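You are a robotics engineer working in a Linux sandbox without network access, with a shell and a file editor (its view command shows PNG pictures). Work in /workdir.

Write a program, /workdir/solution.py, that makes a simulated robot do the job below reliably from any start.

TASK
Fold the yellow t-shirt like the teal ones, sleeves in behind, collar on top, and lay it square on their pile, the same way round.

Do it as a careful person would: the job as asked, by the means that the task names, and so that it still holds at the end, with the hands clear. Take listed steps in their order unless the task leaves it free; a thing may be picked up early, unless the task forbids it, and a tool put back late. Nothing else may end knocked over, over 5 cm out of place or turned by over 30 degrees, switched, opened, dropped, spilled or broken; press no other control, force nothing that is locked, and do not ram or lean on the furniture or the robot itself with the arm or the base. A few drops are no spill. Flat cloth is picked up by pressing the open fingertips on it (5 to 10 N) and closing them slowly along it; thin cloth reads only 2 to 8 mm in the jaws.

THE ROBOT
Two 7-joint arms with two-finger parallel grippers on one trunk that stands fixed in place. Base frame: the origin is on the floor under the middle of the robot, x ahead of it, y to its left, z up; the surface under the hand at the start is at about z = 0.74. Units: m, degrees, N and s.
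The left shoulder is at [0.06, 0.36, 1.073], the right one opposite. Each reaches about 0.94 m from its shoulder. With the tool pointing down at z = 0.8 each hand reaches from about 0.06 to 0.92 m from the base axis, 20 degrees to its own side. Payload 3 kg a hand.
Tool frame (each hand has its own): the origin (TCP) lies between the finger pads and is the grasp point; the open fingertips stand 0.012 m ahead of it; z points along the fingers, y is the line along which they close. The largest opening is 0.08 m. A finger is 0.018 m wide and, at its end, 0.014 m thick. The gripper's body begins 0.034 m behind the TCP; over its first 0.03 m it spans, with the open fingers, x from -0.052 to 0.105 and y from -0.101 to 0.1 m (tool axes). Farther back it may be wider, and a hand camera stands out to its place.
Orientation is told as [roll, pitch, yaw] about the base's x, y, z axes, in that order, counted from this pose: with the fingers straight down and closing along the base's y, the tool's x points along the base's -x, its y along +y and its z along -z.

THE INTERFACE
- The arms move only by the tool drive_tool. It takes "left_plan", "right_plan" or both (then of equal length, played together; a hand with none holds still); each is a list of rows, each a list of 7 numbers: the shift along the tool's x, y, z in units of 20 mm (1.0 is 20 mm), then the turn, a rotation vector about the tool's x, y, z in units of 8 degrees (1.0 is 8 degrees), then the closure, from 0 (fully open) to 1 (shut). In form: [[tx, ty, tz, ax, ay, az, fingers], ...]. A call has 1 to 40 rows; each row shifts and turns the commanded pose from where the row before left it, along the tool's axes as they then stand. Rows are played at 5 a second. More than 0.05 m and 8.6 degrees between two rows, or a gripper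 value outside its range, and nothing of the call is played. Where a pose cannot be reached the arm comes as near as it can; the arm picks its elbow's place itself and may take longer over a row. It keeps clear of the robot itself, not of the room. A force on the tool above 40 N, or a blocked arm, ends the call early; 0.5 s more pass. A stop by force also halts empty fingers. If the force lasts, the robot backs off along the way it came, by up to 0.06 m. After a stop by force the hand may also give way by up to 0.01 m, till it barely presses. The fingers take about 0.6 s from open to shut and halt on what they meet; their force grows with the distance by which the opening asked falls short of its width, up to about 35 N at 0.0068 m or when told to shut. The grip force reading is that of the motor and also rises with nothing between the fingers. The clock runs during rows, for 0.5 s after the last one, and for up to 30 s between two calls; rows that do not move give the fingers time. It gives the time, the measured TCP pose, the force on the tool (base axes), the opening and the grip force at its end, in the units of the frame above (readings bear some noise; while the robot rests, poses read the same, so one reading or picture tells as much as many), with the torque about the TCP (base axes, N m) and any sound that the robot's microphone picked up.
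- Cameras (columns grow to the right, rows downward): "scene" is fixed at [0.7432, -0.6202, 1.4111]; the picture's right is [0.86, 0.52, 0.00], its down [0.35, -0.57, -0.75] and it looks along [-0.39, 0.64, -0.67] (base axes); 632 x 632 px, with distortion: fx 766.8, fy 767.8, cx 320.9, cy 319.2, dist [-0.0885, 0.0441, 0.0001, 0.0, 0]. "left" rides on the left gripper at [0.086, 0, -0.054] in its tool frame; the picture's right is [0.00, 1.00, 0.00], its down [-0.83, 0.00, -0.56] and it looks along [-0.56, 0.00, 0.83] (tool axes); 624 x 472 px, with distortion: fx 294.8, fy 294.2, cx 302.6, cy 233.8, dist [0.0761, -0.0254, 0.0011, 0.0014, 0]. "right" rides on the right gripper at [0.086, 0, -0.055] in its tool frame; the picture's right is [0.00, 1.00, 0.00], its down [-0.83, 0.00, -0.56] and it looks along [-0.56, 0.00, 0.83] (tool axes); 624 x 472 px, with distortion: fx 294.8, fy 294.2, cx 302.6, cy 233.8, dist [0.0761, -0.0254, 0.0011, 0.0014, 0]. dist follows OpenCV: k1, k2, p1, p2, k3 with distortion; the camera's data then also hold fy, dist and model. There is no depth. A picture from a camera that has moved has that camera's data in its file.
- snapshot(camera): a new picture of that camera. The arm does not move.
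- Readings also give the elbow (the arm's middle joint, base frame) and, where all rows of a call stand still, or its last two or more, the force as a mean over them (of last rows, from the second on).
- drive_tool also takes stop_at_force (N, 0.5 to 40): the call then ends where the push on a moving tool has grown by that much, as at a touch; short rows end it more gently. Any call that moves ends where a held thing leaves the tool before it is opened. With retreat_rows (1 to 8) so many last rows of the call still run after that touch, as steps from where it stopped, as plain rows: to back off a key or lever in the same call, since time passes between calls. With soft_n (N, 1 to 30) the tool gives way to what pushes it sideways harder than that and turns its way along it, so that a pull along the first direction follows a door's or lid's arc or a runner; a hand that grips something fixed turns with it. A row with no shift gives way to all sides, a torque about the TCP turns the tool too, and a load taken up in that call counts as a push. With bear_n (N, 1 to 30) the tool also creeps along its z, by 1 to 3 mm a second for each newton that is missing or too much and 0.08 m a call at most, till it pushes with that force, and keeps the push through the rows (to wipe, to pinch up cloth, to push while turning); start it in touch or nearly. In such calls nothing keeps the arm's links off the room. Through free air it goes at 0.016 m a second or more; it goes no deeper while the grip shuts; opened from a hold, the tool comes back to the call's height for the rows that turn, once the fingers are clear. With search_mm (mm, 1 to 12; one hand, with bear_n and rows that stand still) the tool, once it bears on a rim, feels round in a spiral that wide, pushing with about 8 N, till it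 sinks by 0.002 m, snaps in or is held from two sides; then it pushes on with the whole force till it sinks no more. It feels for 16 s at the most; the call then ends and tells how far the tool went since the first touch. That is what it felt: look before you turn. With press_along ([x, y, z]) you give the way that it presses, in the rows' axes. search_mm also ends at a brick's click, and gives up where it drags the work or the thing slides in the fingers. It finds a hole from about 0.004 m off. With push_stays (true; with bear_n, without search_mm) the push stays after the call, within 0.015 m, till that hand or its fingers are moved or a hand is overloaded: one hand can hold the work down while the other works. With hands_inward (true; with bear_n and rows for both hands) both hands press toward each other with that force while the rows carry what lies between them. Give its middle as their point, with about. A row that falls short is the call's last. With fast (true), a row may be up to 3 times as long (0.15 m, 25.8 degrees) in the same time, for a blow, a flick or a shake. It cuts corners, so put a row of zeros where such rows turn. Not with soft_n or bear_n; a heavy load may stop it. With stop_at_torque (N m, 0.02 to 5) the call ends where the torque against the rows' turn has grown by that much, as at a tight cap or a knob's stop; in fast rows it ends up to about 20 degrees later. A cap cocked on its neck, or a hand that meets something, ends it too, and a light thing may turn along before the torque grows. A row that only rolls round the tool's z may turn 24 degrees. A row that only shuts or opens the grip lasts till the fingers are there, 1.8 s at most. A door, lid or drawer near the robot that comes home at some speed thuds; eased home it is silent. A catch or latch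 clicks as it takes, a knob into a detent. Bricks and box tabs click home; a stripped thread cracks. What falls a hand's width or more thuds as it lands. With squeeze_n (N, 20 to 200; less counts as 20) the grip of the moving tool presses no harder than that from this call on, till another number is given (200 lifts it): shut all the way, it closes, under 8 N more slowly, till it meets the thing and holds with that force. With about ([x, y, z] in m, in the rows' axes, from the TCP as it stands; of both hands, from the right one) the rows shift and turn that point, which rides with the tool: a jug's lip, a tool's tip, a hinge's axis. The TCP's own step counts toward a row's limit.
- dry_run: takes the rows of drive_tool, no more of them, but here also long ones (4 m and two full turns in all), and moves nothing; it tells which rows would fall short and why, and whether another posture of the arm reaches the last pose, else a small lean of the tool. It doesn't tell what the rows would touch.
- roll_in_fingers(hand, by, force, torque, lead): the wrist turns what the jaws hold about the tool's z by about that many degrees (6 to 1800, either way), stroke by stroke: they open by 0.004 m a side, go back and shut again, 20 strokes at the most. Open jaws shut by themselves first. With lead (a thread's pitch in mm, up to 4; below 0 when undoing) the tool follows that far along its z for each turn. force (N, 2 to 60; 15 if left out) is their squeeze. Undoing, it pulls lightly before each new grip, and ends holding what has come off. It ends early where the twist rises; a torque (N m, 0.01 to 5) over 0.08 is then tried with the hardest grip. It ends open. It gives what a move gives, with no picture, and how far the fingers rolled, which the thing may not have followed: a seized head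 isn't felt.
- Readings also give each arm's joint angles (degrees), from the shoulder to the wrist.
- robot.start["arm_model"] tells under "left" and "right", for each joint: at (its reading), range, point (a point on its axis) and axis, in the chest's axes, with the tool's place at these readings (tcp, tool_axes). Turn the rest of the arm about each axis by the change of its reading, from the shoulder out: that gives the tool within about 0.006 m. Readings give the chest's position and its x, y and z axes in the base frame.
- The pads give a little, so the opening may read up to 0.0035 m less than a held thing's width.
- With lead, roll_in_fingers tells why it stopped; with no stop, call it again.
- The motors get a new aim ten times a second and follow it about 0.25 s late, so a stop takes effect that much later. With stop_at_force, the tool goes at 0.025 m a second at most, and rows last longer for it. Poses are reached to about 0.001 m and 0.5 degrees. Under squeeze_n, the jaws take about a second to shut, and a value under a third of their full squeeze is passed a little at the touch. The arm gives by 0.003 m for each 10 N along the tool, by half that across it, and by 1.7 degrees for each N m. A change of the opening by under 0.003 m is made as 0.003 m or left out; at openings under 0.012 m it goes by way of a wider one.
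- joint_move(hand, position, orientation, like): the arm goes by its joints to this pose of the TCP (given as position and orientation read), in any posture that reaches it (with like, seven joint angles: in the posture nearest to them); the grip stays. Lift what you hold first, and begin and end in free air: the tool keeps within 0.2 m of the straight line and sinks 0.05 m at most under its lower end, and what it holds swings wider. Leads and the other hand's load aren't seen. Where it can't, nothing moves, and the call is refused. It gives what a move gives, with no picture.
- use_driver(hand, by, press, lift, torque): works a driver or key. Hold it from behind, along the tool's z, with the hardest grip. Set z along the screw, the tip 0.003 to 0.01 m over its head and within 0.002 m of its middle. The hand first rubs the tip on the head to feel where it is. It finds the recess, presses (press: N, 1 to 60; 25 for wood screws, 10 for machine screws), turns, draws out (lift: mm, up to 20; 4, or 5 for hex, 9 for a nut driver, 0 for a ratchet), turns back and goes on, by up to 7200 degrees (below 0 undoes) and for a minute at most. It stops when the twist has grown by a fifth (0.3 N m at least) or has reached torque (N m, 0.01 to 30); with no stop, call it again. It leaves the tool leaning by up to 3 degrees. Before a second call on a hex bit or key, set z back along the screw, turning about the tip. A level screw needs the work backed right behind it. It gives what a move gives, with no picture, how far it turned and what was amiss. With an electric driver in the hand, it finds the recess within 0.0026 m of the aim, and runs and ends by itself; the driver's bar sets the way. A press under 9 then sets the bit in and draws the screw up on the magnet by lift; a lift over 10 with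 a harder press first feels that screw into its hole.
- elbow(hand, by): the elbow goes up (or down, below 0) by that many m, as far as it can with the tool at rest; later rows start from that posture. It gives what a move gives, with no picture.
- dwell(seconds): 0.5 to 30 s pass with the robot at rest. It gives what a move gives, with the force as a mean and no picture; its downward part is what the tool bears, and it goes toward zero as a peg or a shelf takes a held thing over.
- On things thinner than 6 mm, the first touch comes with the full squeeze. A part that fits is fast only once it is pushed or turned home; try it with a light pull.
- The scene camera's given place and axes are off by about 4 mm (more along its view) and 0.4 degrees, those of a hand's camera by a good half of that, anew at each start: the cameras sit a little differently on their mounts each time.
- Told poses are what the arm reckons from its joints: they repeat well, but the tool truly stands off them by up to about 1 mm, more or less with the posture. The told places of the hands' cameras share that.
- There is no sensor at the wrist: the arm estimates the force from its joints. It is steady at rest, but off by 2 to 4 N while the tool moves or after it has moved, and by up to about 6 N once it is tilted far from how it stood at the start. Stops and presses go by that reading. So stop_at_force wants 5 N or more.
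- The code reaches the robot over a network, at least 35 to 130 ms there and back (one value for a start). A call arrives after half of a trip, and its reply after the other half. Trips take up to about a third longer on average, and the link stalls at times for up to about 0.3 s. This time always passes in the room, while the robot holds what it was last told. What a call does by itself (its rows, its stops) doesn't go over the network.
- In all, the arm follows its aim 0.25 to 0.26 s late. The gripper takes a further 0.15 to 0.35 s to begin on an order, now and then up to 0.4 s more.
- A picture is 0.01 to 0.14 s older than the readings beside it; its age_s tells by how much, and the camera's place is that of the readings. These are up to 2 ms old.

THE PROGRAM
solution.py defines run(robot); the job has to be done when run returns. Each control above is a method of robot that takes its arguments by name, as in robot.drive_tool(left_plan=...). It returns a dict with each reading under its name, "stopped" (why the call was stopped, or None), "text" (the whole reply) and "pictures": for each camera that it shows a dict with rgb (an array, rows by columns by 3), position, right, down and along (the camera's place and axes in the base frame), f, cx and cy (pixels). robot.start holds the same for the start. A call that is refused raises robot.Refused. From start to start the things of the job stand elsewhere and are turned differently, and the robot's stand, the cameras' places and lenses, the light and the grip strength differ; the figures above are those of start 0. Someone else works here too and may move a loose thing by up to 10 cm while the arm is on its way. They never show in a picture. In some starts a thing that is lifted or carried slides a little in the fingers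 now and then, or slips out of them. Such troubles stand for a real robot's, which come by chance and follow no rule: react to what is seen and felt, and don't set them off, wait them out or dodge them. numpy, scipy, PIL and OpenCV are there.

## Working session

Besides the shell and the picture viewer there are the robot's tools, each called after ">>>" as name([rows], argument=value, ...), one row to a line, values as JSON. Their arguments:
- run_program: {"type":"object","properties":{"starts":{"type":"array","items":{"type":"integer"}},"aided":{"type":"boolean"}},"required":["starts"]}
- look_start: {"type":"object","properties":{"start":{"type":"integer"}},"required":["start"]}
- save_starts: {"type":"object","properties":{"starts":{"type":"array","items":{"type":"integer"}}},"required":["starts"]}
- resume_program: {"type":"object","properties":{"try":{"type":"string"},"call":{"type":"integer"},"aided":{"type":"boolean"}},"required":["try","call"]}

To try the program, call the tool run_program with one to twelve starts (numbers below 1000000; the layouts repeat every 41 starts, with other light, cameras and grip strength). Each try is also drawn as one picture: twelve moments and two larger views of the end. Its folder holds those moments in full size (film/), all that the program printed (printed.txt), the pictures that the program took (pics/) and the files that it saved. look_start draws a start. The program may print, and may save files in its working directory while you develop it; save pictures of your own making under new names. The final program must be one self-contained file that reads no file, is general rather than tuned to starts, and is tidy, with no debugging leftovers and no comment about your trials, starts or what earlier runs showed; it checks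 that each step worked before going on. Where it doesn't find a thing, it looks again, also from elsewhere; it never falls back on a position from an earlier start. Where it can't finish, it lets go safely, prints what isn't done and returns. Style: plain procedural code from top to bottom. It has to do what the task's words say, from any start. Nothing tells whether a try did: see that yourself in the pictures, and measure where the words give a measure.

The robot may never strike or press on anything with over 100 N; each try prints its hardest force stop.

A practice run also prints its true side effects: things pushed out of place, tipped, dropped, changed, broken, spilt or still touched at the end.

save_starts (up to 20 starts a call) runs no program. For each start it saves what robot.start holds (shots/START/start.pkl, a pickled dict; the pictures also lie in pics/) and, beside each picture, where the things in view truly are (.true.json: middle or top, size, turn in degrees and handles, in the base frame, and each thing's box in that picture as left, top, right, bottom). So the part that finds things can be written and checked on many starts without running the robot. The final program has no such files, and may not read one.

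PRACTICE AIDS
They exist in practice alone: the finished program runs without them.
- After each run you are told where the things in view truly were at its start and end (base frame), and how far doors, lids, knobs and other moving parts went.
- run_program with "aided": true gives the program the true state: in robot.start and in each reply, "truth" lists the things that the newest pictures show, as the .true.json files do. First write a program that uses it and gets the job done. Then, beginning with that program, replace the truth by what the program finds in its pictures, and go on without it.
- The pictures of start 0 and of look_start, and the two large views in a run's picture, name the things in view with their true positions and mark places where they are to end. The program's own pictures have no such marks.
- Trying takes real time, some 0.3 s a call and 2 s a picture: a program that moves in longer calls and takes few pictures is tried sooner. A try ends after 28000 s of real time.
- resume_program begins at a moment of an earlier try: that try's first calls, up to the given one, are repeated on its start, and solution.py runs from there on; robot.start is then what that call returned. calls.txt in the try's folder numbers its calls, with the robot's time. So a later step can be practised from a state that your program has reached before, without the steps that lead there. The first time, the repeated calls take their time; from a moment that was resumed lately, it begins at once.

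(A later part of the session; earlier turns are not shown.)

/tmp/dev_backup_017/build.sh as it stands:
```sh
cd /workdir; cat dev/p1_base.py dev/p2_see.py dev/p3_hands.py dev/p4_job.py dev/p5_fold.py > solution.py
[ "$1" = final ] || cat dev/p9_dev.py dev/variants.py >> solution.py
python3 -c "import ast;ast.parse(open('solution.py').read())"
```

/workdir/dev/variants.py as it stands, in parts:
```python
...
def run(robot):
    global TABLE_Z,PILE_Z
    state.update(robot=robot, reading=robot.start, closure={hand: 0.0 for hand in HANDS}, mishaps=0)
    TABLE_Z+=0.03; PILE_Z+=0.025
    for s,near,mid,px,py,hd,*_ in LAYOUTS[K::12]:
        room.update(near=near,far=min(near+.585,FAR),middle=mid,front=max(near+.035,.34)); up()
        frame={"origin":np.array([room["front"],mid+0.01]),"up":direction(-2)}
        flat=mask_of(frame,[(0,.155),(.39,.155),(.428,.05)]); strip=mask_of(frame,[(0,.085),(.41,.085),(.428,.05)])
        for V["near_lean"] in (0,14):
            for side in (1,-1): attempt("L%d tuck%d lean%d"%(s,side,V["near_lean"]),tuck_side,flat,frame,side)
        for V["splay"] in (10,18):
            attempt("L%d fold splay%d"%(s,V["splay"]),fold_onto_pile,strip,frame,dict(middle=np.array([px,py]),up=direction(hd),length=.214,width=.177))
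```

```bash
cd /workdir && cat dev/p3_hands.py dev/p4_job.py
```

```text
# ---------------------------------------------------------------- looking

def pictures_from(goals):
    """Both hands open, go up to these stances and take a picture each."""
    state["closure"] = {hand: 0.0 for hand in HANDS}
    starts = {hand: raised(stance_of(hand), max(0.0, 0.9 - stance_of(hand)[2])) for hand in HANDS}
    ways = round_each_other(starts, goals)
    hurry({hand: [starts[hand]] + ways[hand] for hand in HANDS})
    return [snapshot(hand) for hand in HANDS]


def survey():
    """Find the table's edges and the pile."""
    for x, y in ((0.38, 0.0), (0.45, -0.15), (0.35, 0.2)):
        pictures = pictures_from({"left": stance((x - 0.02, y + 0.15), 1.15, 0, (-15, 0)),
                                  "right": stance((x + 0.02, y - 0.42), 1.15, 0)})
        table, pile = find_table(pictures), find_pile(pictures)
        if table and pile:
            room.update(table, pile=pile)
            return
    raise RuntimeError("the table with the pile is not in sight")


def look():
    """Look down at the shirt; gives the pictures and the shirt's patch."""
    for y in (room["middle"], -0.3, 0.3):
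        pictures = pictures_from({hand: stance((room["near"] + 0.13, y + 0.17 * SIDE[hand]), 1.17, 0, (-8, 0))
                                  for hand in HANDS})
        shirt = patch(pictures, "shirt", TABLE_Z + 0.006)
        if area_of(shirt) > 0.01:
            return pictures, shirt
    raise RuntimeError("the yellow t-shirt is not in sight")


def view_pile(height=1.02):
    """A picture from over the place where the pile is expected."""
    pile, shoulder = room["pile"], SHOULDER["right"][:2]
    out = pile["middle"] + 0.065 * pile["up"] - shoulder
    spot = shoulder + unit(out) * min(np.linalg.norm(out), 0.7)
    goals = {"left": parked("left"), "right": stance(spot, height, heading(pile["up"]), -18 * pile["up"])}
    state["closure"] = {hand: 0.0 for hand in HANDS}
    hurry({hand: [raised(stance_of(hand), max(0.0, 0.92 - stance_of(hand)[2])), goals[hand]] for hand in HANDS})
    return [snapshot("right")]


def look_at_pile(find):
    """Measure the pile from straight above it, following it if it is not where it was expected."""
    for _ in range(4):
        expected = room["pile"]["middle"]
        pile = find(view_pile()) or find(view_pile(1.14))
        if pile is None:
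            survey()
            continue
        room["pile"] = pile
        if np.linalg.norm(pile["middle"] - expected) < 0.035:
            return pile
    raise RuntimeError("the pile cannot be measured")


# ---------------------------------------------------------------- handling cloth

def parked(hand):
    return stance((0.38, 0.5 * SIDE[hand]), 1.12, 0)


def other_hand(hand):
    return HANDS[hand == "left"]


def touching(hand, xy, yaw, lean=0, thickness=0.0, play=0):
    """The stance in which both fingertips touch the cloth. If the arm needs it, the tool leans across the
    closing line, and turns by up to play."""
    options = sorted(((turn, other) for turn in range(-play, play + 1, 10) for other in range(-39, 19, 3)),
                     key=lambda option: 1.5 * abs(option[0]) + abs(option[1] - lean))
    stances = [stance(xy, TABLE_Z + thickness + TOUCH, yaw + turn, other * direction(yaw + turn))
               for turn, other in options]
    best = min(stances, key=lambda s: strain(hand, s) + strain(hand, raised(s, 0.03)))
    if strain(hand, best) > 0.008:
        raise RuntimeError("the cloth lies out of the %s hand's reach" % hand)
    return best


def holds(hand, thickness=0.0007):
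    return state["closure"][hand] == 1 and thickness < state["reading"][hand + "_width"] < 0.025


def check_hold(hands, thickness=0.0007):
    for hand in hands:
        if not holds(hand, thickness):
            raise RuntimeError("the %s hand has not got the cloth" % hand)


def pinch(goals, opening, inward=None, feel_from=0.0):
    """Press the open fingertips on the cloth and close them; the finger on the inward side, if any, stays put."""
    for hand in goals:
        state["closure"][hand] = closure_for(opening)
    above = {hand: raised(s, 0.08 + feel_from) for hand, s in goals.items()}
    if len(goals) == 2:
        ways = round_each_other({hand: stance_of(hand) for hand in HANDS}, above)
    else:
        ways = {hand: [s] for hand, s in above.items()}
    hurry({hand: ways[hand] + [raised(s, -0.05), raised(s, -0.074)] for hand, s in above.items()})
    if feel_from:
        move({hand: [s] for hand, s in goals.items()}, stop_at_force=6)
    sides = {hand: np.sign(stance_axes(s)[:2, 1] @ inward[hand]) if inward else 0 for hand, s in goals.items()}
    for settling in (6, 1, 1):
        closures = np.linspace(closure_for(opening), 1, int(opening / 0.0049) + 2).tolist()
        creep = opening / 2 / 0.02 / (len(closures) - 1)
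        try:
            drive({hand: [[0, 0, 0, 0, 0, 0, closures[0]]] * settling +
                         [[0, float(side * creep), 0, 0, 0, 0, closure] for closure in closures[1:]] +
                         [[0, 0, 0, 0, 0, 0, 1.0]] * 2 for hand, side in sides.items()}, bear_n=PRESS)
            break
        except RuntimeError as stop:
            if "left the tool" not in str(stop):     # a fold that collapses between the fingers feels like a loss
                raise
            opening = max(0.0, min(state["reading"][hand + "_width"] for hand in goals) - 0.007)
    check_hold(goals)


def carry(ways, **options):
    move(ways, **options)
    check_hold(ways)


def let_go(hands, opening=0.035):
    closure = closure_for(opening)
    drive({hand: [[0, 0, 0, 0, 0, 0, closure], [0, 0, -1, 0, 0, 0, closure], [0, 0, -1.5, 0, 0, 0, closure]]
           for hand in hands})


# ---------------------------------------------------------------- spreading the shirt out

def pinch_tip(hand, shirt, tip, turn):
    """Pinch across a tip, with both fingertips on cloth; gives the yaw that the hand has after a later turn."""
    across = left_of(tip["out"])
    line = tip["at"] - (0.02 + 0.012 * (state["mishaps"] % 3)) * tip["out"] + np.arange(-0.035, 0.035, 0.001)[:, None] * across
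    cloth = line[(sample(shirt.astype("f"), line) > 0.5) | (np.arange(len(line)) == 35)]
    spot, opening = cloth.mean(0), np.clip(len(cloth) * 0.001 - 0.012, 0.018, 0.04)
    goal = touching(hand, spot, yaw_for(hand, spot, across, turn), thickness=0.003, play=60)
    pinch({hand: goal}, opening, feel_from=0.07 if beyond(room["pile"], spot) < 0.04 else 0.02)
    return goal[3] + turn


def take_tip(shirt, toward, hand):
    """Pinch the tip that lies farthest that way, with this hand if it reaches, and trail the shirt aside by it."""
    free = [tip for tip in tips_of(shirt) if room["near"] < tip["at"][0] < min(room["far"] - 0.1, 0.85) and
            tip["at"][1] < room["left"]]
    tip = max(free, key=lambda tip: tip["at"] @ toward, default={"at": points_of(shirt).mean(0), "out": direction(90)})
    if np.linalg.norm(tip["at"] - SHOULDER[hand][:2]) > 0.885 and tip["at"][1] * SIDE[hand] < 0:
        hand = other_hand(hand)
    hurry({other_hand(hand): [parked(other_hand(hand))]})
    pinch_tip(hand, shirt, tip, SIDE[hand] * (100 - (SIDE[hand] * heading(tip["out"]) + 10) % 360))
    trail_aside(hand)
    return hand


def trail_aside(hand):
    """Hang the shirt from this hand and trail it to the hand's side, so that its lowest corner lies farthest off."""
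    x, yaw = room["front"] + 0.1, -90 * SIDE[hand]
    right = max(room["middle"] - 0.29, corners_of(room["pile"])[:, 1].max() + 0.07)
    begin, end = (right, min(right + 0.5, room["middle"] + 0.26, room["left"] - 0.07))[::SIDE[hand]]
    lifted = raised(stance_of(hand), max(0.0, 0.95 - stance_of(hand)[2]))
    carry({hand: [lifted] + [stance((x, begin), 1.28, yaw)] * 6 +
           [stance((x, y), z, yaw) for y, z in ((begin, 1.2), (end - 0.08 * SIDE[hand], 0.86), (end, 0.82))]})


def open_out(shirt, toward, hand):
    """Take the shirt by a tip, then by the corner that hangs lowest from it; hold it taut between the two and
    lay it down, trailing it toward the robot."""
    first = take_tip(shirt, toward, hand)
    second, held = other_hand(first), stance_of(first)[:2]
    state["closure"][second] = 0.0
    hurry({second: [stance(held + (0.04, 0.42 * SIDE[second]), 1.04, 0, (-20, 0))]})
    pictures = [snapshot(second)]
    keep("line", pictures, held)
    line = patch(pictures, "shirt", TABLE_Z + 0.008)
    if area_of(line) < 0.005:
        raise RuntimeError("the trailing end is not in sight")
    end = far_end(line, held)
    yaws = {first: -90 * SIDE[first],
            second: pinch_tip(second, line, end, wrapped(90 * SIDE[second] - heading(end["out"])))}
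    x, y = room["front"] + 0.02, max(0.0, corners_of(room["pile"])[:, 1].max() + 0.27)
    half = hang_up(x + 0.2, y, 1.1, yaws, 0.22)
    carry(through([pair(x + out, y, half, z, yaws) for out, z in ((0.32, 1.09), (0.3, 1.03), (0.05, 0.8), (0, 0.775))]))
    let_go(HANDS)


def set_down():
    """After a mishap: free both hands without letting the shirt fall."""
    aloft = [hand for hand in HANDS if holds(hand) and stance_of(hand)[2] > PILE_Z + 0.06][:1]
    free = [hand for hand in HANDS if hand not in aloft]
    drive({hand: [[0, 0, -0.4, 0, 0, 0, state["closure"][hand]]] for hand in free})
    let_go(free, 0.055)
    for hand in aloft:
        away = shifted(stance_of(free[0]), (0, 0.1 * SIDE[free[0]]), 0.03)
        hurry({free[0]: [away, parked(free[0])]})
        trail_aside(hand)
        let_go([hand])


def pair(x, y, half, z, yaws):
    return {hand: stance((x, y + half * SIDE[hand]), z, yaws[hand]) for hand in HANDS}


def through(pairs):
    return {hand: [p[hand] for p in pairs] for hand in HANDS}


def hang_up(x, y, z, yaws, widest):
    """Lift what both hands hold and draw it just taut; gives half the distance between the hands."""
    starts = {hand: raised(stance_of(hand), 0.06) for hand in HANDS}
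    half = min(np.linalg.norm((starts["left"] - starts["right"])[:2]) / 2 - 0.005, widest - 0.01)
    ways = round_each_other(starts, pair(x, y, half, z, yaws))
    carry({hand: [starts[hand]] + ways[hand] for hand in HANDS})
    carry(through([pair(x, y, widest, z, yaws)]), stop_at_force=5)
    return np.linalg.norm((stance_of("left") - stance_of("right"))[:2]) / 2 - 0.004


def lay_by_shoulders(shirt, frame):
    """Hold the shirt up by its shoulders, so that front and back hang evenly, and lay it down hem first."""
    field, turn = outside_distance(shirt), -heading(frame["up"])
    goals, inward = {}, {}
    for hand in HANDS:
        inward[hand] = -direction(30 * SIDE[hand] - turn)
        line = placed(frame, (0.393, 0.132 * SIDE[hand])) + np.arange(-0.02, 0.06, 0.001)[:, None] * inward[hand]
        spot = line[np.argmin(np.abs(sample(field, line) + 0.018))]
        goals[hand] = touching(hand, spot, -55 * SIDE[hand] - turn, play=20)
    pinch(goals, 0.03, inward)
    x, y = room["front"], room["middle"]
    yaws = {hand: -55 * SIDE[hand] for hand in HANDS}
    half = hang_up(x + 0.1, y, 1.16, yaws, 0.124)
    peek()
    carry(through([pair(x + out, y, half, z, yaws) for out, z in
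                   ((-0.06, 1.16), (-0.06, 1.14), (-0.015, 1.1), (0.33, 0.795), (0.375, 0.775), (0.37, 0.765))]))
    let_go(HANDS)
```

```bash
cd /workdir && cat dev/p5_fold.py dev/p9_dev.py; cat dev/variants_018.py; cat dev/mock.py
```

```text
# ---------------------------------------------------------------- folding

def strip_half():
    """Half the width to fold the shirt to; the folds give a little when it is lifted."""
    return room["pile"]["width"] / 2 - V["narrow"]


def tuck_side(shirt, frame, side):
    """Lift the shirt along a crease, so that side and sleeve hang from it, and lay it down on top of them."""
    far_hand, near_hand = HANDS[::side]
    half, mishaps = strip_half(), state["mishaps"]
    out, yaw = side * left_of(frame["up"]), heading(frame["up"])

    def on_crease(along, half):
        other = edge_at(frame, shirt, min(along, 0.36), -side) if side < 0 else half
        return placed(frame, (along, side * (half - 0.003 + np.clip(half - other, -0.008, 0.008))))

    low = on_crease(hem_at(frame, shirt, side * half) + 0.028 + 0.008 * mishaps, half - 0.005)
    low += frame["up"] * max(0.0, room["near"] + 0.018 - low[0])
    high = on_crease(0.385 - 0.005 * mishaps, half)
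    reach = np.linalg.norm(high - SHOULDER[far_hand][:2])
    high -= frame["up"] * max(0.0, reach - 0.865)
    goals = {far_hand: touching(far_hand, high, yaw - 180 * side * (reach > 0.82)),
             near_hand: touching(near_hand, low, yaw, V["near_lean"])}
    pinch(goals, 0.045)
    check_hold(HANDS, TWO_LAYERS)
    way = [(0.03, 0.04, 0), (0.12, 0.15, 0), (0.15, 0.15, 0), (0.15, 0.15, 0), (0.15, 0.15, 0),
           (0.09, 0.12, 0), (0.015, 0.045, 8), (0.0, 0.012, 12)]
    taut = {far_hand: frame["up"] * V["taut"] / 3, near_hand: -frame["up"] * V["taut"] * 2 / 3}
    carry({hand: [shifted(goals[hand], taut[hand] - out * inward, rise, -out * lean) for inward, rise, lean in way]
           for hand in HANDS}, step=0.03)
    let_go(HANDS)
    move({near_hand: [shifted(stance_of(near_hand), -0.12 * out, 0.03)]})


def edge_fault(frame, shirt, side):
    """How far a folded edge strays from where it should run."""
    return max(abs(edge_at(frame, shirt, along, side) - strip_half()) for along in np.linspace(0.04, 0.37, 8))


def flat_frame(shirt, emblem, folded):
    """The shirt's frame, if it lies flat and face up, with this side (or none) folded under."""
    if emblem is None:
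        return None
    frame = fit_flat(shirt, folded)
    faults = [frame["gaps"].mean() / 0.0058, frame["gaps"].max() / 0.022,
              np.abs(local_of(frame, emblem) - PRINT_AT).max() / 0.016,
              max(abs(hem_at(frame, shirt, across)) for across in (-0.06, 0, 0.06)) / 0.025,
              edge_fault(frame, shirt, folded) / 0.018 if folded else 0]
    log("flat", folded, np.array(faults), local_of(frame, emblem))
    return frame if max(faults) < 1 else None


def strip_frame(shirt, emblem, leeway=1.0):
    """The shirt's frame, if it lies face up with both sides folded under."""
    if emblem is None:
        return None
    strip = box_of(shirt, (1, 0))
    frame = {"origin": strip["middle"] + strip["up"] * (strip["length"] / 2 - SHIRT_LENGTH), "up": strip["up"]}
    faults = [abs(strip["length"] - SHIRT_LENGTH) / 0.03, np.abs(local_of(frame, emblem) - PRINT_AT).max() / 0.018,
              edge_fault(frame, shirt, 1) / 0.017, edge_fault(frame, shirt, -1) / 0.017]
    log("strip", np.array(faults), strip["width"])
    return frame if max(faults) < leeway else None


def next_step(done):
    """Look at the shirt and do what brings it nearer to a strip; gives the steps done since it was last opened
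    out, or None if it is a strip already."""
    pictures, shirt = look()
    emblem = find_print(pictures, shirt, TABLE_Z + 0.008)
    if strip_frame(shirt, emblem):
        return None
    log("area", area_of(shirt), emblem, done)
    if state["mishaps"] >= 3:
        open_out(shirt, direction(100 * state["mishaps"] - 75), "right")
        return ["open"]
    for folded, side in ((1, -1), (0, 1)):
        frame = flat_frame(shirt, emblem, folded)
        if frame and done.count("tuck") < 3:
            tuck_side(shirt, frame, side)
            return done + ["tuck"]
    frame = fit_flat(shirt) if done == ["open", "shoulders"] else fit_shoulders(shirt)
    if frame and shows_front(pictures, frame):
        lay_by_shoulders(shirt, frame)
        return done + ["shoulders"]
    # A hand that takes a corner of the shirt's other side turns the shirt over.
    if frame and done == ["open"]:
        hand = HANDS[int(frame["up"][1] < 0)]
        open_out(shirt, direction(heading(frame["up"]) - 55 * SIDE[hand]), hand)
    elif done == ["open"]:
        open_out(shirt, direction(22 * (area_of(patch(pictures, "pink", TABLE_Z, shirt)) > 0.002)), "right")
    elif done:
        open_out(shirt, direction(-135), "right")
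    else:
        open_out(shirt, *V["first"])
    return ["open"]


def make_strip():
    """Work the shirt until it is a strip as wide as the pile, face up and with the sleeves behind."""
    done = []
    for _ in range(24):
        try:
            done, state["mishaps"] = next_step(done), 0
        except RuntimeError as trouble:
            log("trouble", trouble)
            state["mishaps"] += 1
            if any(holds(hand) and stance_of(hand)[2] > PILE_Z + 0.06 for hand in HANDS):
                done = []
            set_down()
        if done is None:
            return
    raise RuntimeError("the shirt would not lie flat with its sleeves folded in")


def fold_onto_pile(shirt, frame, pile):
    """Lift the strip at both ends of its cross crease, so that it doubles, and trail it onto the pile."""
    length, opening = pile["length"] + V["long"], 0.055
    along = SHIRT_LENGTH - length
    goals = {}
    for hand in HANDS:
        across = SIDE[hand] * (edge_at(frame, shirt, along, SIDE[hand]) - 0.016)
        goals[hand] = touching(hand, placed(frame, (along, across)), heading(frame["up"]) - 90 * SIDE[hand], 6, 0.003)
    pinch(goals, opening)
    check_hold(HANDS, FOUR_LAYERS)
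    half = np.linalg.norm((goals["left"] - goals["right"])[:2]) / 2
    hang, up = length - opening / 2, pile["up"]
    end = pile["middle"] + up * (length / 2 - hang)

    def over_pile(out, height):
        return {hand: stance(end + up * out + SIDE[hand] * half * left_of(up), PILE_Z + TOUCH + height,
                             heading(up) - 90 * SIDE[hand], -V["splay"] * SIDE[hand] * left_of(up)) for hand in HANDS}

    lifted = {hand: raised(stance_of(hand), hang + 0.08) for hand in HANDS}
    carry(through([lifted, over_pile(hang + 0.03, hang + 0.03)]), step=0.03)
    peek()
    carry(through([over_pile(hang + 0.03, hang - 0.015), over_pile(hang - 0.04, hang - 0.04), over_pile(0.025, 0.04),
                   over_pile(0, 0.012)]), step=0.025)
    let_go(HANDS, 0.05)


def lies_neatly(pile):
    """Whether the folded shirt covers the pile edge to edge, with its print on top and in the middle."""
    pictures = view_pile()
    packet = patch(pictures, "shirt", PACKET_Z)
    emblem = find_print(pictures, packet, PACKET_Z + 0.01)
    if emblem is None:
        return False
    box = box_of(packet, pile["up"])
    bare = ndimage.binary_opening(on_map(pictures, "teal", PILE_Z), iterations=2)
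    faults = [abs(box["length"] - pile["length"] - 0.012) / 0.022, abs(box["width"] - pile["width"] - 0.01) / 0.022,
              np.abs(local_of(frame_of(pile), corners_of(box)) - local_of(frame_of(pile), corners_of(pile))).max() / 0.025,
              beyond(box, outline(packet)).max() / 0.015, abs(local_of(frame_of(box), emblem)[1]) / 0.02,
              outside_distance(packet)[bare].max(initial=0) / 0.045]
    log("packet", np.array(faults), box, local_of(frame_of(pile), box["middle"]), heading(box["up"]) - heading(pile["up"]))
    keep("packet", pictures, pile)
    room["under"] = local_of(frame_of(box), pile["middle"]), heading(pile["up"]) - heading(box["up"])
    return max(faults) < 1


# ---------------------------------------------------------------- sliding the pile

def push_stances(pile, shift, lean):
    """Where the right hand begins and ends a push, with its open fingertips at the foot of the pile's side."""
    sides = [(pile["up"] * sign, pile["length"]) for sign in (1, -1)]
    sides += [(left_of(pile["up"]) * sign, pile["width"]) for sign in (1, -1)]
    way, size = max(sides, key=lambda side: side[0] @ shift)
    ahead = way @ shift
    shift = way * ahead + left_of(way) * np.clip(left_of(way) @ shift, -0.2 * ahead, 0.2 * ahead)
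    touch = pile["middle"] - way * (size / 2 + 0.015)
    at = stance(touch, TABLE_Z + 0.0155 + 0.00012 * lean, yaw_for("right", touch + shift / 2, left_of(way)), lean * way)
    return shifted(at, -0.03 * way), shifted(at, shift), shift


def push_pile(shift, lean):
    """Slide the pile by about this much; the hand leans back so that its body stays off what lies on top."""
    begin, end, shift = push_stances(room["pile"], shift, lean)
    hurry({"right": [raised(begin, 0.15), raised(begin, 0.07)]})
    for goal, force in ((begin, 9), (shifted(begin, 0.04 * unit(shift)), 14)):
        move({"right": [goal]}, stop_at_force=force)
        if np.linalg.norm((stance_of("right") - goal)[:3]) > 0.004:
            break
    else:
        move({"right": [end]}, step=0.018)
        room["pile"] = dict(room["pile"], middle=room["pile"]["middle"] + shift)
    move({"right": [shifted(stance_of("right"), -0.03 * unit(shift), rise) for rise in (0.003, 0.1)]})


def slide_pile(stops, find, lean):
    """Push the pile from stop to stop, measuring it after each push; tells whether it got to the last one."""
    for stop in stops:
        for attempt in range(4):
            if np.linalg.norm(stop - room["pile"]["middle"]) < 0.02:
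                break
            try:
                push_pile(stop - room["pile"]["middle"], max(0, lean - 4 * attempt))
            except RuntimeError as trouble:
                log("trouble", trouble)
                set_down()
            look_at_pile(find)
    return not stops or np.linalg.norm(stops[-1] - room["pile"]["middle"]) < 0.04


def way_into_reach(pile, limit):
    """The pile's place and the stops on its shortest way to where both hands can work over it, right of limit."""
    def cost(shifts):
        moved, faults = pile, []
        for shift in shifts:
            pushes = push_stances(moved, shift, 0)[:2]
            moved = dict(moved, middle=moved["middle"] + shift)
            pushes += push_stances(moved, -shift, LOADED_LEAN)[:2]
            faults += [3 * strain("right", s) for s in pushes] + [room["near"] + 0.015 - corners_of(moved)[:, 0].min()]
        corners = corners_of(moved)
        far_left, near_left = np.linalg.norm(corners[[0, 3]] - SHOULDER["left"][:2], axis=1)
        faults += [far_left - 0.87, near_left - 0.78, 0.3 - np.linalg.norm(corners[2] - SHOULDER["right"][:2]),
                   corners[:, 0].max() + 0.115 - room["far"], 0.1 * (corners[:, 1].max() + 0.14),
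                   3 * (corners[:, 1].max() - limit)]
        return sum(0.1 + np.linalg.norm(shift) for shift in shifts) + 30 * np.maximum(faults, 0).sum()

    backs = [[]] + [[-pile["up"] * by] for by in (-0.12, -0.06, *np.arange(0.04, 0.23, 0.03))]
    asides = [[]] + [[left_of(pile["up"]) * by] for by in np.arange(0.04, 0.5, 0.02)]
    shifts = min((order for back in backs for aside in asides for order in (back + aside, aside + back)), key=cost)
    return list(np.cumsum([pile["middle"]] + shifts, axis=0))


# ---------------------------------------------------------------- the job

def choose_workplace():
    """Keep the flat shirt clear of the pile, and the strip clear of where the pile will be slid to."""
    pile = look_at_pile(find_pile)
    edge = corners_of(pile)[:, 1].max()
    nearer = way_into_reach(pile, 0.0)[-1][1] - pile["middle"][1]
    room["middle"] = max(0.0, edge + 0.27, edge + nearer + 0.135)
    room["front"] = max(room["near"] + 0.035, 0.34)


def stack():
    """Fold the strip onto the pile; tells whether it lies there neatly."""
    for _ in range(3):
        pile = room["pile"]
        pictures, shirt = look()
        frame = strip_frame(shirt, find_print(pictures, shirt, TABLE_Z + 0.008), 1.3)
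        if frame is None:
            break
        try:
            fold_onto_pile(shirt, frame, pile)
            return lies_neatly(pile) or V["accept"]
        except RuntimeError as trouble:
            log("trouble", trouble)
            set_down()
    return False


def clear_pile():
    """Take the shirt off the pile and away from it."""
    for attempt in range(5):
        shirt = look()[1]
        if beyond(room["pile"], outline(shirt)).min() > 0.05:
            return
        try:
            let_go([take_tip(shirt, direction(50 + 40 * attempt), "left")])
        except RuntimeError:
            set_down()


def fold_and_stack():
    """Both hands cannot reach over the pile where it stands, so it is slid toward them and back again."""
    for _ in range(4):
        choose_workplace()
        make_strip()
        stops = way_into_reach(look_at_pile(find_pile), room["middle"] - 0.125)
        way_home = stops[-2::-1]
        slide_pile(stops[1:], find_pile, 0)
        if stack():
            if not slide_pile(way_home, find_loaded_pile, LOADED_LEAN):
                raise RuntimeError("the shirt lies on the pile, but the pile is not back in its place")
            if lies_neatly(room["pile"]) or V["accept"]:
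                return
            way_home = stops[:1]
        clear_pile()
        look_at_pile(find_pile)
        if not slide_pile(way_home, find_pile, 0):
            raise RuntimeError("the shirt is not on the pile, and the pile is not back in its place")
    raise RuntimeError("the shirt would not lie neatly on the pile")


def run(robot):
    state.update(robot=robot, reading=robot.start, closure={hand: 0.0 for hand in HANDS}, mishaps=0)
    room.update(far=0.83)
    try:
        survey()
        fold_and_stack()
        print("The t-shirt lies folded on the pile.")
    except RuntimeError as trouble:
        print("Not done:", trouble)
    try:
        if any(holds(hand) for hand in HANDS):
            set_down()
        pictures_from({hand: parked(hand) for hand in HANDS})
    except RuntimeError as trouble:
        print("Not done: the hands are not parked:", trouble)


# ================= development only
import os, pickle, time
np.set_printoptions(precision=3, suppress=True, linewidth=250, legacy="1.25")
START = int(os.getcwd().split("start")[-1].split("_")[0]) if "start" in os.getcwd() else 0
V = dict(limit=260, accept=True)
def log(*a):
    if "reading" not in state: return
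    with open("log.txt", "a") as f:
        print("%.1f" % state["reading"]["time_s"], *[round(float(x), 4) if isinstance(x, (float, np.floating)) else x for x in a], file=f)
_drive, _look, _snapshot = drive, look, snapshot
def drive(plans, **options):
    if state["reading"]["time_s"] > V["limit"] or os.path.exists("stop"):
        raise KeyboardInterrupt
    try:
        _drive(plans, **options)
    finally:
        r = state["reading"]
        log("   ", len(next(iter(plans.values()))), *options, *["%s %s %s w%.1f F%s" % (h[0], np.round(r[h + "_position"], 3), np.round(stance_of(h)[3:]), 1000 * r[h + "_width"], np.round(r[h + "_wrist_force"])) for h in plans], r["stopped"] or "", *[l[:200] for l in r["text"].split("\n") if "out of reach" in l])
def snapshot(hand):
    r = state["robot"].snapshot(camera=hand)
    state["truth"] = r.get("truth")
    return read_colours(r["pictures"][hand])
def slim(pictures):
    return [{k: v for k, v in p.items() if k == "rgb" or np.ndim(v) < 2} for p in pictures]
def keep(name, pictures, what):
    n = state[name] = state.get(name, -1) + 1
    pickle.dump((slim(pictures), state["truth"], dict(room), what), open("%s%02d.pkl" % (name, n), "wb"))
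def look():
    pictures, shirt = _look()
    n = state["looks"] = state.get("looks", -1) + 1
    tee = [t for t in state["truth"] or [] if t["name"][0] == "y"]
    pickle.dump((slim(pictures), tee[0] if tee else None, dict(room), state.get("did", "")), open("l%02d.pkl" % n, "wb"))
    log("LOOK", n, tee and (tee[0]["top_z"], tee[0]["lies_open"]))
    return pictures, shirt
def peek():
    state["robot"].snapshot(camera="scene")
def _named(f):
    def g(*a, **k):
        log("==", f.__name__); state["did"] = f.__name__
        return f(*a, **k)
    return g
for _n in "open_out lay_by_shoulders clear_pile tuck_side fold_onto_pile push_pile set_down".split():
    globals()[_n] = _named(globals()[_n])
_run = run
def run(robot):
    try:
        _run(robot)
    except KeyboardInterrupt:
        print("LIMIT")
    log("END", V)
STARTS=[3,4,6,7,8,9,11,13,14,15,17,18]; K=STARTS.index(START) if START in STARTS else 0
V.update(slack=1.7, limit=290, taut=[0.008,0.018][K//4%2], across=K%2, force=K//2%2, shear=0.028)
import sys,os,pickle,numpy as np,time
from scipy.spatial.transform import Rotation as Rot
os.makedirs('/tmp/mock_start%s'%sys.argv[1],exist_ok=True); os.chdir('/tmp/mock_start%s'%sys.argv[1]); open('log.txt','w')
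sys.path.insert(0,'/workdir'); import solution as S
R0=np.diag([-1.,1,-1])
class Robot:
    class Refused(Exception): pass
    def __init__(s,seq):
        s.p={'left':np.array([.48,.01,1.05]),'right':np.array([.5,-.39,1.05])}; s.R={h:R0 for h in s.p}; s.w={h:.08 for h in s.p}; s.t=0; s.seq=seq; s.k=-1
        s.start=s.read()
    def read(s):
        r={'time_s':s.t,'stopped':None,'text':'','pictures':{}}
        for h in s.p: r.update({h+'_position':s.p[h].tolist(),h+'_orientation':Rot.from_matrix(s.R[h]@R0).as_euler('xyz',degrees=True).tolist(),h+'_width':s.w[h],h+'_wrist_force':[0,0,0],h+'_grip_force':0})
        return r
    def dry_run(s,**k): return {'text':'ok'}
    def dwell(s,**k): return s.read()
    def drive_tool(s,**k):
        m=3 if k.get('fast') else 1
        assert len({len(k[h+'_plan']) for h in s.p if h+'_plan' in k})==1
        for h in s.p:
            for r in k.get(h+'_plan',[]):
                n=len(k[h+'_plan']); assert n<=40
                assert all(type(x) in(int,float) for x in r),r
                assert np.linalg.norm(r[:3])*.02<=.05*m and np.linalg.norm(r[3:6])*8<=8.6*m and 0<=r[6]<=1,r
                s.p[h]=s.p[h]+s.R[h]@r[:3]*.02; s.R[h]=s.R[h]@Rot.from_rotvec(np.array(r[3:6])*8,degrees=True).as_matrix(); s.w[h]=max(.003,.08*(1-r[6]))
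        s.t+=n*.2+.5; return s.read()
    def snapshot(s,camera):
        if camera=='scene': return {}
        if getattr(s,'skip',0): s.skip-=1; return {}
        if camera=='left': s.k+=1; s.both=True
        pics=pickle.load(open(s.seq[min(s.k,len(s.seq)-1) if s.both else 0],'rb'))[0]
        if camera=='right': s.both=False
        return {'pictures':{camera:pics[camera=='right']}}
t=time.time(); S.run(Robot(['/workdir/runs/'+a+'.pkl' for a in sys.argv[2:]])); print(open('log.txt').read(),time.time()-t)
```

```bash
cd /workdir && sed -i 's/room.update(near=near,far=min(near+.585,FAR)/room.update(pile=dict(width=.177,length=.214),near=near,far=min(near+.585,FAR)/' dev/kintest.py && (echo "FAR=1.03"; cat dev/layouts.py dev/kintest.py) > dev/variants.py && sh dev/build.sh && python3 dev/mock.py 53 006_start11/survey | grep RESULT; cat dev/layouts.py | head -c 3000
```

```text
11.3 RESULT L1 tuck1 lean0 ok 0
28.2 RESULT L1 tuck-1 lean0 ok 0
40.9 RESULT L1 tuck1 lean14 ok 0
57.8 RESULT L1 tuck-1 lean14 ok 0
73.1 RESULT L1 fold splay10 ok 0
87.2 RESULT L1 fold splay18 ok 0
99.0 RESULT L13 tuck1 lean0 ok 0
109.7 RESULT L13 tuck-1 lean0 ok 0
120.4 RESULT L13 tuck1 lean14 ok 0
131.1 RESULT L13 tuck-1 lean14 ok 0
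144.4 RESULT L13 fold splay10 ok 0
157.7 RESULT L13 fold splay18 ok 0
169.3 RESULT L26 tuck1 lean0 ok 0
180.0 RESULT L26 tuck-1 lean0 ok 0
190.7 RESULT L26 tuck1 lean14 ok 0
201.4 RESULT L26 tuck-1 lean14 ok 0
214.5 RESULT L26 fold splay10 ok 0
227.8 RESULT L26 fold splay18 ok 0
239.6 RESULT L38 tuck1 lean0 ok 0
250.3 RESULT L38 tuck-1 lean0 ok 0
261.0 RESULT L38 tuck1 lean14 ok 0
271.7 RESULT L38 tuck-1 lean14 ok 0
286.2 RESULT L38 fold splay10 ok 0
300.7 RESULT L38 fold splay18 ok 0
LAYOUTS=[[0, 0.341, 0.0, 0.569, -0.351, 27.0, 0.696, -0.6], [1, 0.447, 0.02, 0.644, -0.261, 1.0, 0.685, -0.34], [2, 0.243, 0.0, 0.527, -0.351, -9.0, 0.591, -0.584], [3, 0.249, 0.0, 0.581, -0.294, -8.0, 0.545, -0.551], [4, 0.405, 0.004, 0.614, -0.311, 9.0, 0.623, -0.37], [5, 0.249, 0.0, 0.459, -0.427, -2.0, 0.452, -0.627], [6, 0.339, 0.0, 0.514, -0.379, 22.0, 0.536, -0.435], [7, 0.347, 0.0, 0.566, -0.345, 29.0, 0.663, -0.52], [8, 0.347, 0.0, 0.575, -0.345, 21.0, 0.604, -0.42], [9, 0.349, 0.0, 0.52, -0.393, 10.0, 0.565, -0.649], [10, 0.393, 0.074, 0.714, -0.215, 16.0, 0.742, -0.311], [11, 0.345, 0.0, 0.588, -0.257, -20.0, 0.533, -0.407], [12, 0.453, 0.0, 0.61, -0.33, 18.0, 0.672, -0.52], [13, 0.293, 0.0, 0.525, -0.366, 23.0, 0.541, -0.403], [14, 0.347, 0.0, 0.532, -0.345, -8.0, 0.652, -0.423], [15, 0.393, 0.0, 0.586, -0.318, 33.0, 0.623, -0.485], [16, 0.299, 0.033, 0.575, -0.344, 11.0, 0.575, -0.344], [17, 0.295, 0.0, 0.582, -0.345, 17.0, 0.652, -0.575], [18, 0.245, 0.0, 0.582, -0.281, -13.0, 0.546, -0.437], [19, 0.341, 0.0, 0.503, -0.322, -27.0, 0.545, -0.658], [20, 0.295, 0.0, 0.588, -0.301, -3.0, 0.574, -0.561], [21, 0.393, 0.0, 0.613, -0.346, 14.0, 0.647, -0.482], [22, 0.343, 0.012, 0.591, -0.245, -22.0, 0.679, -0.453], [23, 0.349, 0.0, 0.526, -0.382, 21.0, 0.527, -0.553], [24, 0.243, 0.0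, 0.499, -0.352, -15.0, 0.489, -0.391], [26, 0.247, 0.0, 0.422, -0.384, 34.0, 0.439, -0.517], [27, 0.457, 0.101, 0.66, -0.155, -21.0, 0.724, -0.351], [28, 0.403, 0.0, 0.555, -0.269, -26.0, 0.585, -0.573], [29, 0.349, 0.026, 0.513, -0.299, -20.0, 0.692, -0.364], [30, 0.445, 0.077, 0.651, -0.306, 15.0, 0.651, -0.306], [31, 0.345, 0.043, 0.525, -0.26, -31.0, 0.688, -0.358], [32, 0.339, 0.0, 0.546, -0.376, 22.0, 0.598, -0.506], [33, 0.245, 0.0, 0.576, -0.34, 2.0, 0.584, -0.58], [34, 0.443, 0.0, 0.627, -0.328, 19.0, 0.673, -0.46], [35, 0.349, 0.0, 0.516, -0.378, 5.0, 0.519, -0.418], [36, 0.349, 0.0, 0.514, -0.382, -1.0, 0.512, -0.502], [37, 0.347, 0.033, 0.526, -0.292, -27.0, 0.534, -0.364], [38, 0.293, 0.046, 0.603, -0.309, 22.0, 0.618, -0.346], [39, 0.443, 0.095, 0.736, -0.149, 12.0, 0.798, -0.442]]
```

>>> run_program(starts=[12,53,94,135,176,217,258,299,340,381,422,463], aided=true)

```text
start 12: the program ran to its end; ended at 344 s after 199 calls; force stops 0; side effects: none; picture: runs/020_start12/film.png
truly, at the start (base frame, m): yellow t-shirt middle [0.746, -0.176, 0.766], its own corners (two of the hem, then the upper outer ends) [[0.765, -0.18, 0.741], [0.723, -0.127, 0.741], [0.697, -0.094, 0.745], [0.822, -0.24, 0.741]], the middle of its top edge [0.731, -0.062, 0.741], 24% lying open; folded t-shirt middle [0.672, -0.52, 0.771], turned -72.0 degrees; folded t-shirt middle [0.681, -0.509, 0.75], turned -75.0 degrees
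truly, at the end (base frame, m): yellow t-shirt middle [0.747, -0.175, 0.765], its own corners (two of the hem, then the upper outer ends) [[0.765, -0.18, 0.741], [0.723, -0.127, 0.741], [0.697, -0.094, 0.746], [0.821, -0.24, 0.741]], the middle of its top edge [0.732, -0.062, 0.741], 24% lying open

start 53: the program crashed; ended at 38 s after 29 calls; force stops 0; side effects: none; picture: runs/020_start53/film.png
truly, at the start (base frame, m): yellow t-shirt middle [0.746, -0.176, 0.766], its own corners (two of the hem, then the upper outer ends) [[0.765, -0.18, 0.741], [0.723, -0.127, 0.741], [0.697, -0.094, 0.745], [0.822, -0.24, 0.741]], the middle of its top edge [0.731, -0.062, 0.741], 24% lying open; folded t-shirt middle [0.672, -0.52, 0.771], turned -72.0 degrees; folded t-shirt middle [0.681, -0.509, 0.75], turned -75.0 degrees
truly, at the end (base frame, m): yellow t-shirt middle [0.746, -0.176, 0.766], its own corners (two of the hem, then the upper outer ends) [[0.765, -0.18, 0.741], [0.723, -0.127, 0.741], [0.697, -0.094, 0.745], [0.822, -0.24, 0.741]], the middle of its top edge [0.731, -0.062, 0.741], 24% lying open
Traceback (most recent call last):
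  File "solution.py", line 1086, in run
    room.update(pile=dict(width=.177,length=.214),near=near,far=min(near+.585,FAR),middle=mid,front=max(near+.035,.34)); up()
                                                                                                                         ~~^^
  File "solution.py", line 1073, in up
    pictures_from({hand: stance((room["near"] + 0.13, room["middle"] + 0.17 * SIDE[hand]), 1.17, 0, (-8, 0)) for hand in HANDS})
    ~~~~~~~~~~~~~^^^^^^^^^^^^^^^^^^^^^^^^^^^^^^^^^^^^^^^^^^^^^^^^^^^^^^^^^^^^^^^^^^^^^^^^^^^^^^^^^^^^^^^^^^^^^^^^^^^^^^^^^^^^^^^
  File "solution.py", line 472, in pictures_from
    hurry({hand: [starts[hand]] + ways[hand] for hand in HANDS})
    ~~~~~^^^^^^^^^^^^^^^^^^^^^^^^^^^^^^^^^^^^^^^^^^^^^^^^^^^^^^^
  File "solution.py", line 171, in hurry
    move(ways, step=0.095, fast=True)
    ~~~~^^^^^^^^^^^^^^^^^^^^^^^^^^^^^
  File "solution.py", line 162, in move
    raise RuntimeError(verdict)
RuntimeError: right hand would fall short: row 2, 3, 4, 5, 6, 7, 8, 9, 10, 11, 12, 13, 14 (row 2: joint 4 at its end (1 is at the shoulder); short by 0.038 m and 14.0 degrees; another posture of the arm reaches the last pose)

start 94: the program ran to its end; ended at 345 s after 204 calls; force stops 0; side effects: none; picture: runs/020_start94/film.png
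truly, at the start (base frame, m): yellow t-shirt middle [0.746, -0.176, 0.766], its own corners (two of the hem, then the upper outer ends) [[0.765, -0.18, 0.741], [0.723, -0.127, 0.741], [0.697, -0.094, 0.745], [0.822, -0.24, 0.741]], the middle of its top edge [0.731, -0.062, 0.741], 24% lying open; folded t-shirt middle [0.672, -0.52, 0.771], turned -72.0 degrees; folded t-shirt middle [0.681, -0.509, 0.75], turned -75.0 degrees
truly, at the end (base frame, m): yellow t-shirt middle [0.747, -0.175, 0.765], its own corners (two of the hem, then the upper outer ends) [[0.765, -0.18, 0.741], [0.723, -0.127, 0.741], [0.697, -0.094, 0.746], [0.821, -0.24, 0.741]], the middle of its top edge [0.733, -0.063, 0.742], 24% lying open

start 135: the program ran to its end; ended at 265 s after 163 calls; force stops 0; side effects: none; picture: runs/020_start135/film.png
truly, at the start (base frame, m): yellow t-shirt middle [0.746, -0.176, 0.766], its own corners (two of the hem, then the upper outer ends) [[0.765, -0.18, 0.741], [0.723, -0.127, 0.741], [0.697, -0.094, 0.745], [0.822, -0.24, 0.741]], the middle of its top edge [0.731, -0.062, 0.741], 24% lying open; folded t-shirt middle [0.672, -0.52, 0.771], turned -72.0 degrees; folded t-shirt middle [0.681, -0.509, 0.75], turned -75.0 degrees
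truly, at the end (base frame, m): yellow t-shirt middle [0.747, -0.175, 0.765], its own corners (two of the hem, then the upper outer ends) [[0.765, -0.18, 0.741], [0.723, -0.127, 0.741], [0.697, -0.094, 0.745], [0.822, -0.24, 0.741]], the middle of its top edge [0.732, -0.063, 0.741], 24% lying open

start 176: the program ran to its end; ended at 267 s after 163 calls; force stops 0; side effects: none; picture: runs/020_start176/film.png
truly, at the start (base frame, m): yellow t-shirt middle [0.746, -0.176, 0.766], its own corners (two of the hem, then the upper outer ends) [[0.765, -0.18, 0.741], [0.723, -0.127, 0.741], [0.697, -0.094, 0.745], [0.822, -0.24, 0.741]], the middle of its top edge [0.731, -0.062, 0.741], 24% lying open; folded t-shirt middle [0.672, -0.52, 0.771], turned -72.0 degrees; folded t-shirt middle [0.681, -0.509, 0.75], turned -75.0 degrees
truly, at the end (base frame, m): yellow t-shirt middle [0.746, -0.176, 0.765], its own corners (two of the hem, then the upper outer ends) [[0.765, -0.18, 0.741], [0.723, -0.127, 0.741], [0.697, -0.094, 0.745], [0.822, -0.24, 0.741]], the middle of its top edge [0.731, -0.062, 0.741], 24% lying open

start 217: the program ran to its end; ended at 262 s after 157 calls; force stops 0; side effects: none; picture: runs/020_start217/film.png
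truly, at the start (base frame, m): yellow t-shirt middle [0.746, -0.176, 0.766], its own corners (two of the hem, then the upper outer ends) [[0.765, -0.18, 0.741], [0.723, -0.127, 0.741], [0.697, -0.094, 0.745], [0.822, -0.24, 0.741]], the middle of its top edge [0.731, -0.062, 0.741], 24% lying open; folded t-shirt middle [0.672, -0.52, 0.771], turned -72.0 degrees; folded t-shirt middle [0.681, -0.509, 0.75], turned -75.0 degrees
truly, at the end (base frame, m): yellow t-shirt middle [0.747, -0.175, 0.765], its own corners (two of the hem, then the upper outer ends) [[0.765, -0.18, 0.741], [0.723, -0.127, 0.741], [0.697, -0.094, 0.746], [0.821, -0.24, 0.741]], the middle of its top edge [0.732, -0.063, 0.742], 24% lying open

start 258: the program ran to its end; ended at 265 s after 153 calls; force stops 0; side effects: none; picture: runs/020_start258/film.png
truly, at the start (base frame, m): yellow t-shirt middle [0.746, -0.176, 0.766], its own corners (two of the hem, then the upper outer ends) [[0.765, -0.18, 0.741], [0.723, -0.127, 0.741], [0.697, -0.094, 0.745], [0.822, -0.24, 0.741]], the middle of its top edge [0.731, -0.062, 0.741], 24% lying open; folded t-shirt middle [0.672, -0.52, 0.771], turned -72.0 degrees; folded t-shirt middle [0.681, -0.509, 0.75], turned -75.0 degrees
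truly, at the end (base frame, m): yellow t-shirt middle [0.747, -0.175, 0.765], its own corners (two of the hem, then the upper outer ends) [[0.765, -0.18, 0.741], [0.723, -0.127, 0.741], [0.697, -0.094, 0.746], [0.821, -0.24, 0.741]], the middle of its top edge [0.733, -0.063, 0.741], 24% lying open

start 299: the program ran to its end; ended at 239 s after 156 calls; force stops 0; side effects: none; picture: runs/020_start299/film.png
truly, at the start (base frame, m): yellow t-shirt middle [0.746, -0.176, 0.766], its own corners (two of the hem, then the upper outer ends) [[0.765, -0.18, 0.741], [0.723, -0.127, 0.741], [0.697, -0.094, 0.745], [0.822, -0.24, 0.741]], the middle of its top edge [0.731, -0.062, 0.741], 24% lying open; folded t-shirt middle [0.672, -0.52, 0.771], turned -72.0 degrees; folded t-shirt middle [0.681, -0.509, 0.75], turned -75.0 degrees
truly, at the end (base frame, m): yellow t-shirt middle [0.747, -0.175, 0.765], its own corners (two of the hem, then the upper outer ends) [[0.765, -0.18, 0.741], [0.723, -0.127, 0.741], [0.697, -0.094, 0.745], [0.821, -0.24, 0.741]], the middle of its top edge [0.732, -0.062, 0.741], 24% lying open

start 340: the program ran to its end; ended at 252 s after 157 calls; force stops 0; side effects: none; picture: runs/020_start340/film.png
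truly, at the start (base frame, m): yellow t-shirt middle [0.746, -0.176, 0.766], its own corners (two of the hem, then the upper outer ends) [[0.765, -0.18, 0.741], [0.723, -0.127, 0.741], [0.697, -0.094, 0.745], [0.822, -0.24, 0.741]], the middle of its top edge [0.731, -0.062, 0.741], 24% lying open; folded t-shirt middle [0.672, -0.52, 0.771], turned -72.0 degrees; folded t-shirt middle [0.681, -0.509, 0.75], turned -75.0 degrees
truly, at the end (base frame, m): yellow t-shirt middle [0.747, -0.175, 0.765], its own corners (two of the hem, then the upper outer ends) [[0.765, -0.18, 0.741], [0.723, -0.127, 0.741], [0.697, -0.094, 0.746], [0.821, -0.24, 0.741]], the middle of its top edge [0.732, -0.062, 0.741], 24% lying open

start 381: the program ran to its end; ended at 243 s after 151 calls; force stops 0; side effects: none; picture: runs/020_start381/film.png
truly, at the start (base frame, m): yellow t-shirt middle [0.746, -0.176, 0.766], its own corners (two of the hem, then the upper outer ends) [[0.765, -0.18, 0.741], [0.723, -0.128, 0.741], [0.697, -0.095, 0.745], [0.821, -0.24, 0.741]], the middle of its top edge [0.731, -0.062, 0.741], 24% lying open; folded t-shirt middle [0.672, -0.52, 0.771], turned -72.0 degrees; folded t-shirt middle [0.681, -0.51, 0.75], turned -75.0 degrees
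truly, at the end (base frame, m): yellow t-shirt middle [0.747, -0.176, 0.765], its own corners (two of the hem, then the upper outer ends) [[0.765, -0.18, 0.741], [0.723, -0.128, 0.741], [0.697, -0.095, 0.746], [0.821, -0.24, 0.741]], the middle of its top edge [0.732, -0.063, 0.741], 24% lying open

start 422: the program ran to its end; ended at 276 s after 168 calls; force stops 0; side effects: none; picture: runs/020_start422/film.png
truly, at the start (base frame, m): yellow t-shirt middle [0.746, -0.176, 0.766], its own corners (two of the hem, then the upper outer ends) [[0.765, -0.18, 0.741], [0.723, -0.127, 0.741], [0.697, -0.094, 0.745], [0.822, -0.24, 0.741]], the middle of its top edge [0.731, -0.062, 0.741], 24% lying open; folded t-shirt middle [0.672, -0.52, 0.771], turned -72.0 degrees; folded t-shirt middle [0.681, -0.509, 0.75], turned -75.0 degrees
truly, at the end (base frame, m): yellow t-shirt middle [0.746, -0.176, 0.765], its own corners (two of the hem, then the upper outer ends) [[0.765, -0.18, 0.741], [0.723, -0.127, 0.741], [0.697, -0.094, 0.745], [0.821, -0.24, 0.741]], the middle of its top edge [0.732, -0.062, 0.741], 24% lying open

start 463: the program ran to its end; ended at 261 s after 163 calls; force stops 0; side effects: none; picture: runs/020_start463/film.png
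truly, at the start (base frame, m): yellow t-shirt middle [0.746, -0.176, 0.766], its own corners (two of the hem, then the upper outer ends) [[0.765, -0.18, 0.741], [0.723, -0.127, 0.741], [0.697, -0.094, 0.745], [0.822, -0.24, 0.741]], the middle of its top edge [0.731, -0.062, 0.741], 24% lying open; folded t-shirt middle [0.672, -0.52, 0.771], turned -72.0 degrees; folded t-shirt middle [0.681, -0.509, 0.75], turned -75.0 degrees
truly, at the end (base frame, m): yellow t-shirt middle [0.747, -0.175, 0.765], its own corners (two of the hem, then the upper outer ends) [[0.765, -0.18, 0.741], [0.723, -0.127, 0.741], [0.697, -0.094, 0.745], [0.821, -0.24, 0.741]], the middle of its top edge [0.732, -0.062, 0.741], 24% lying open
```

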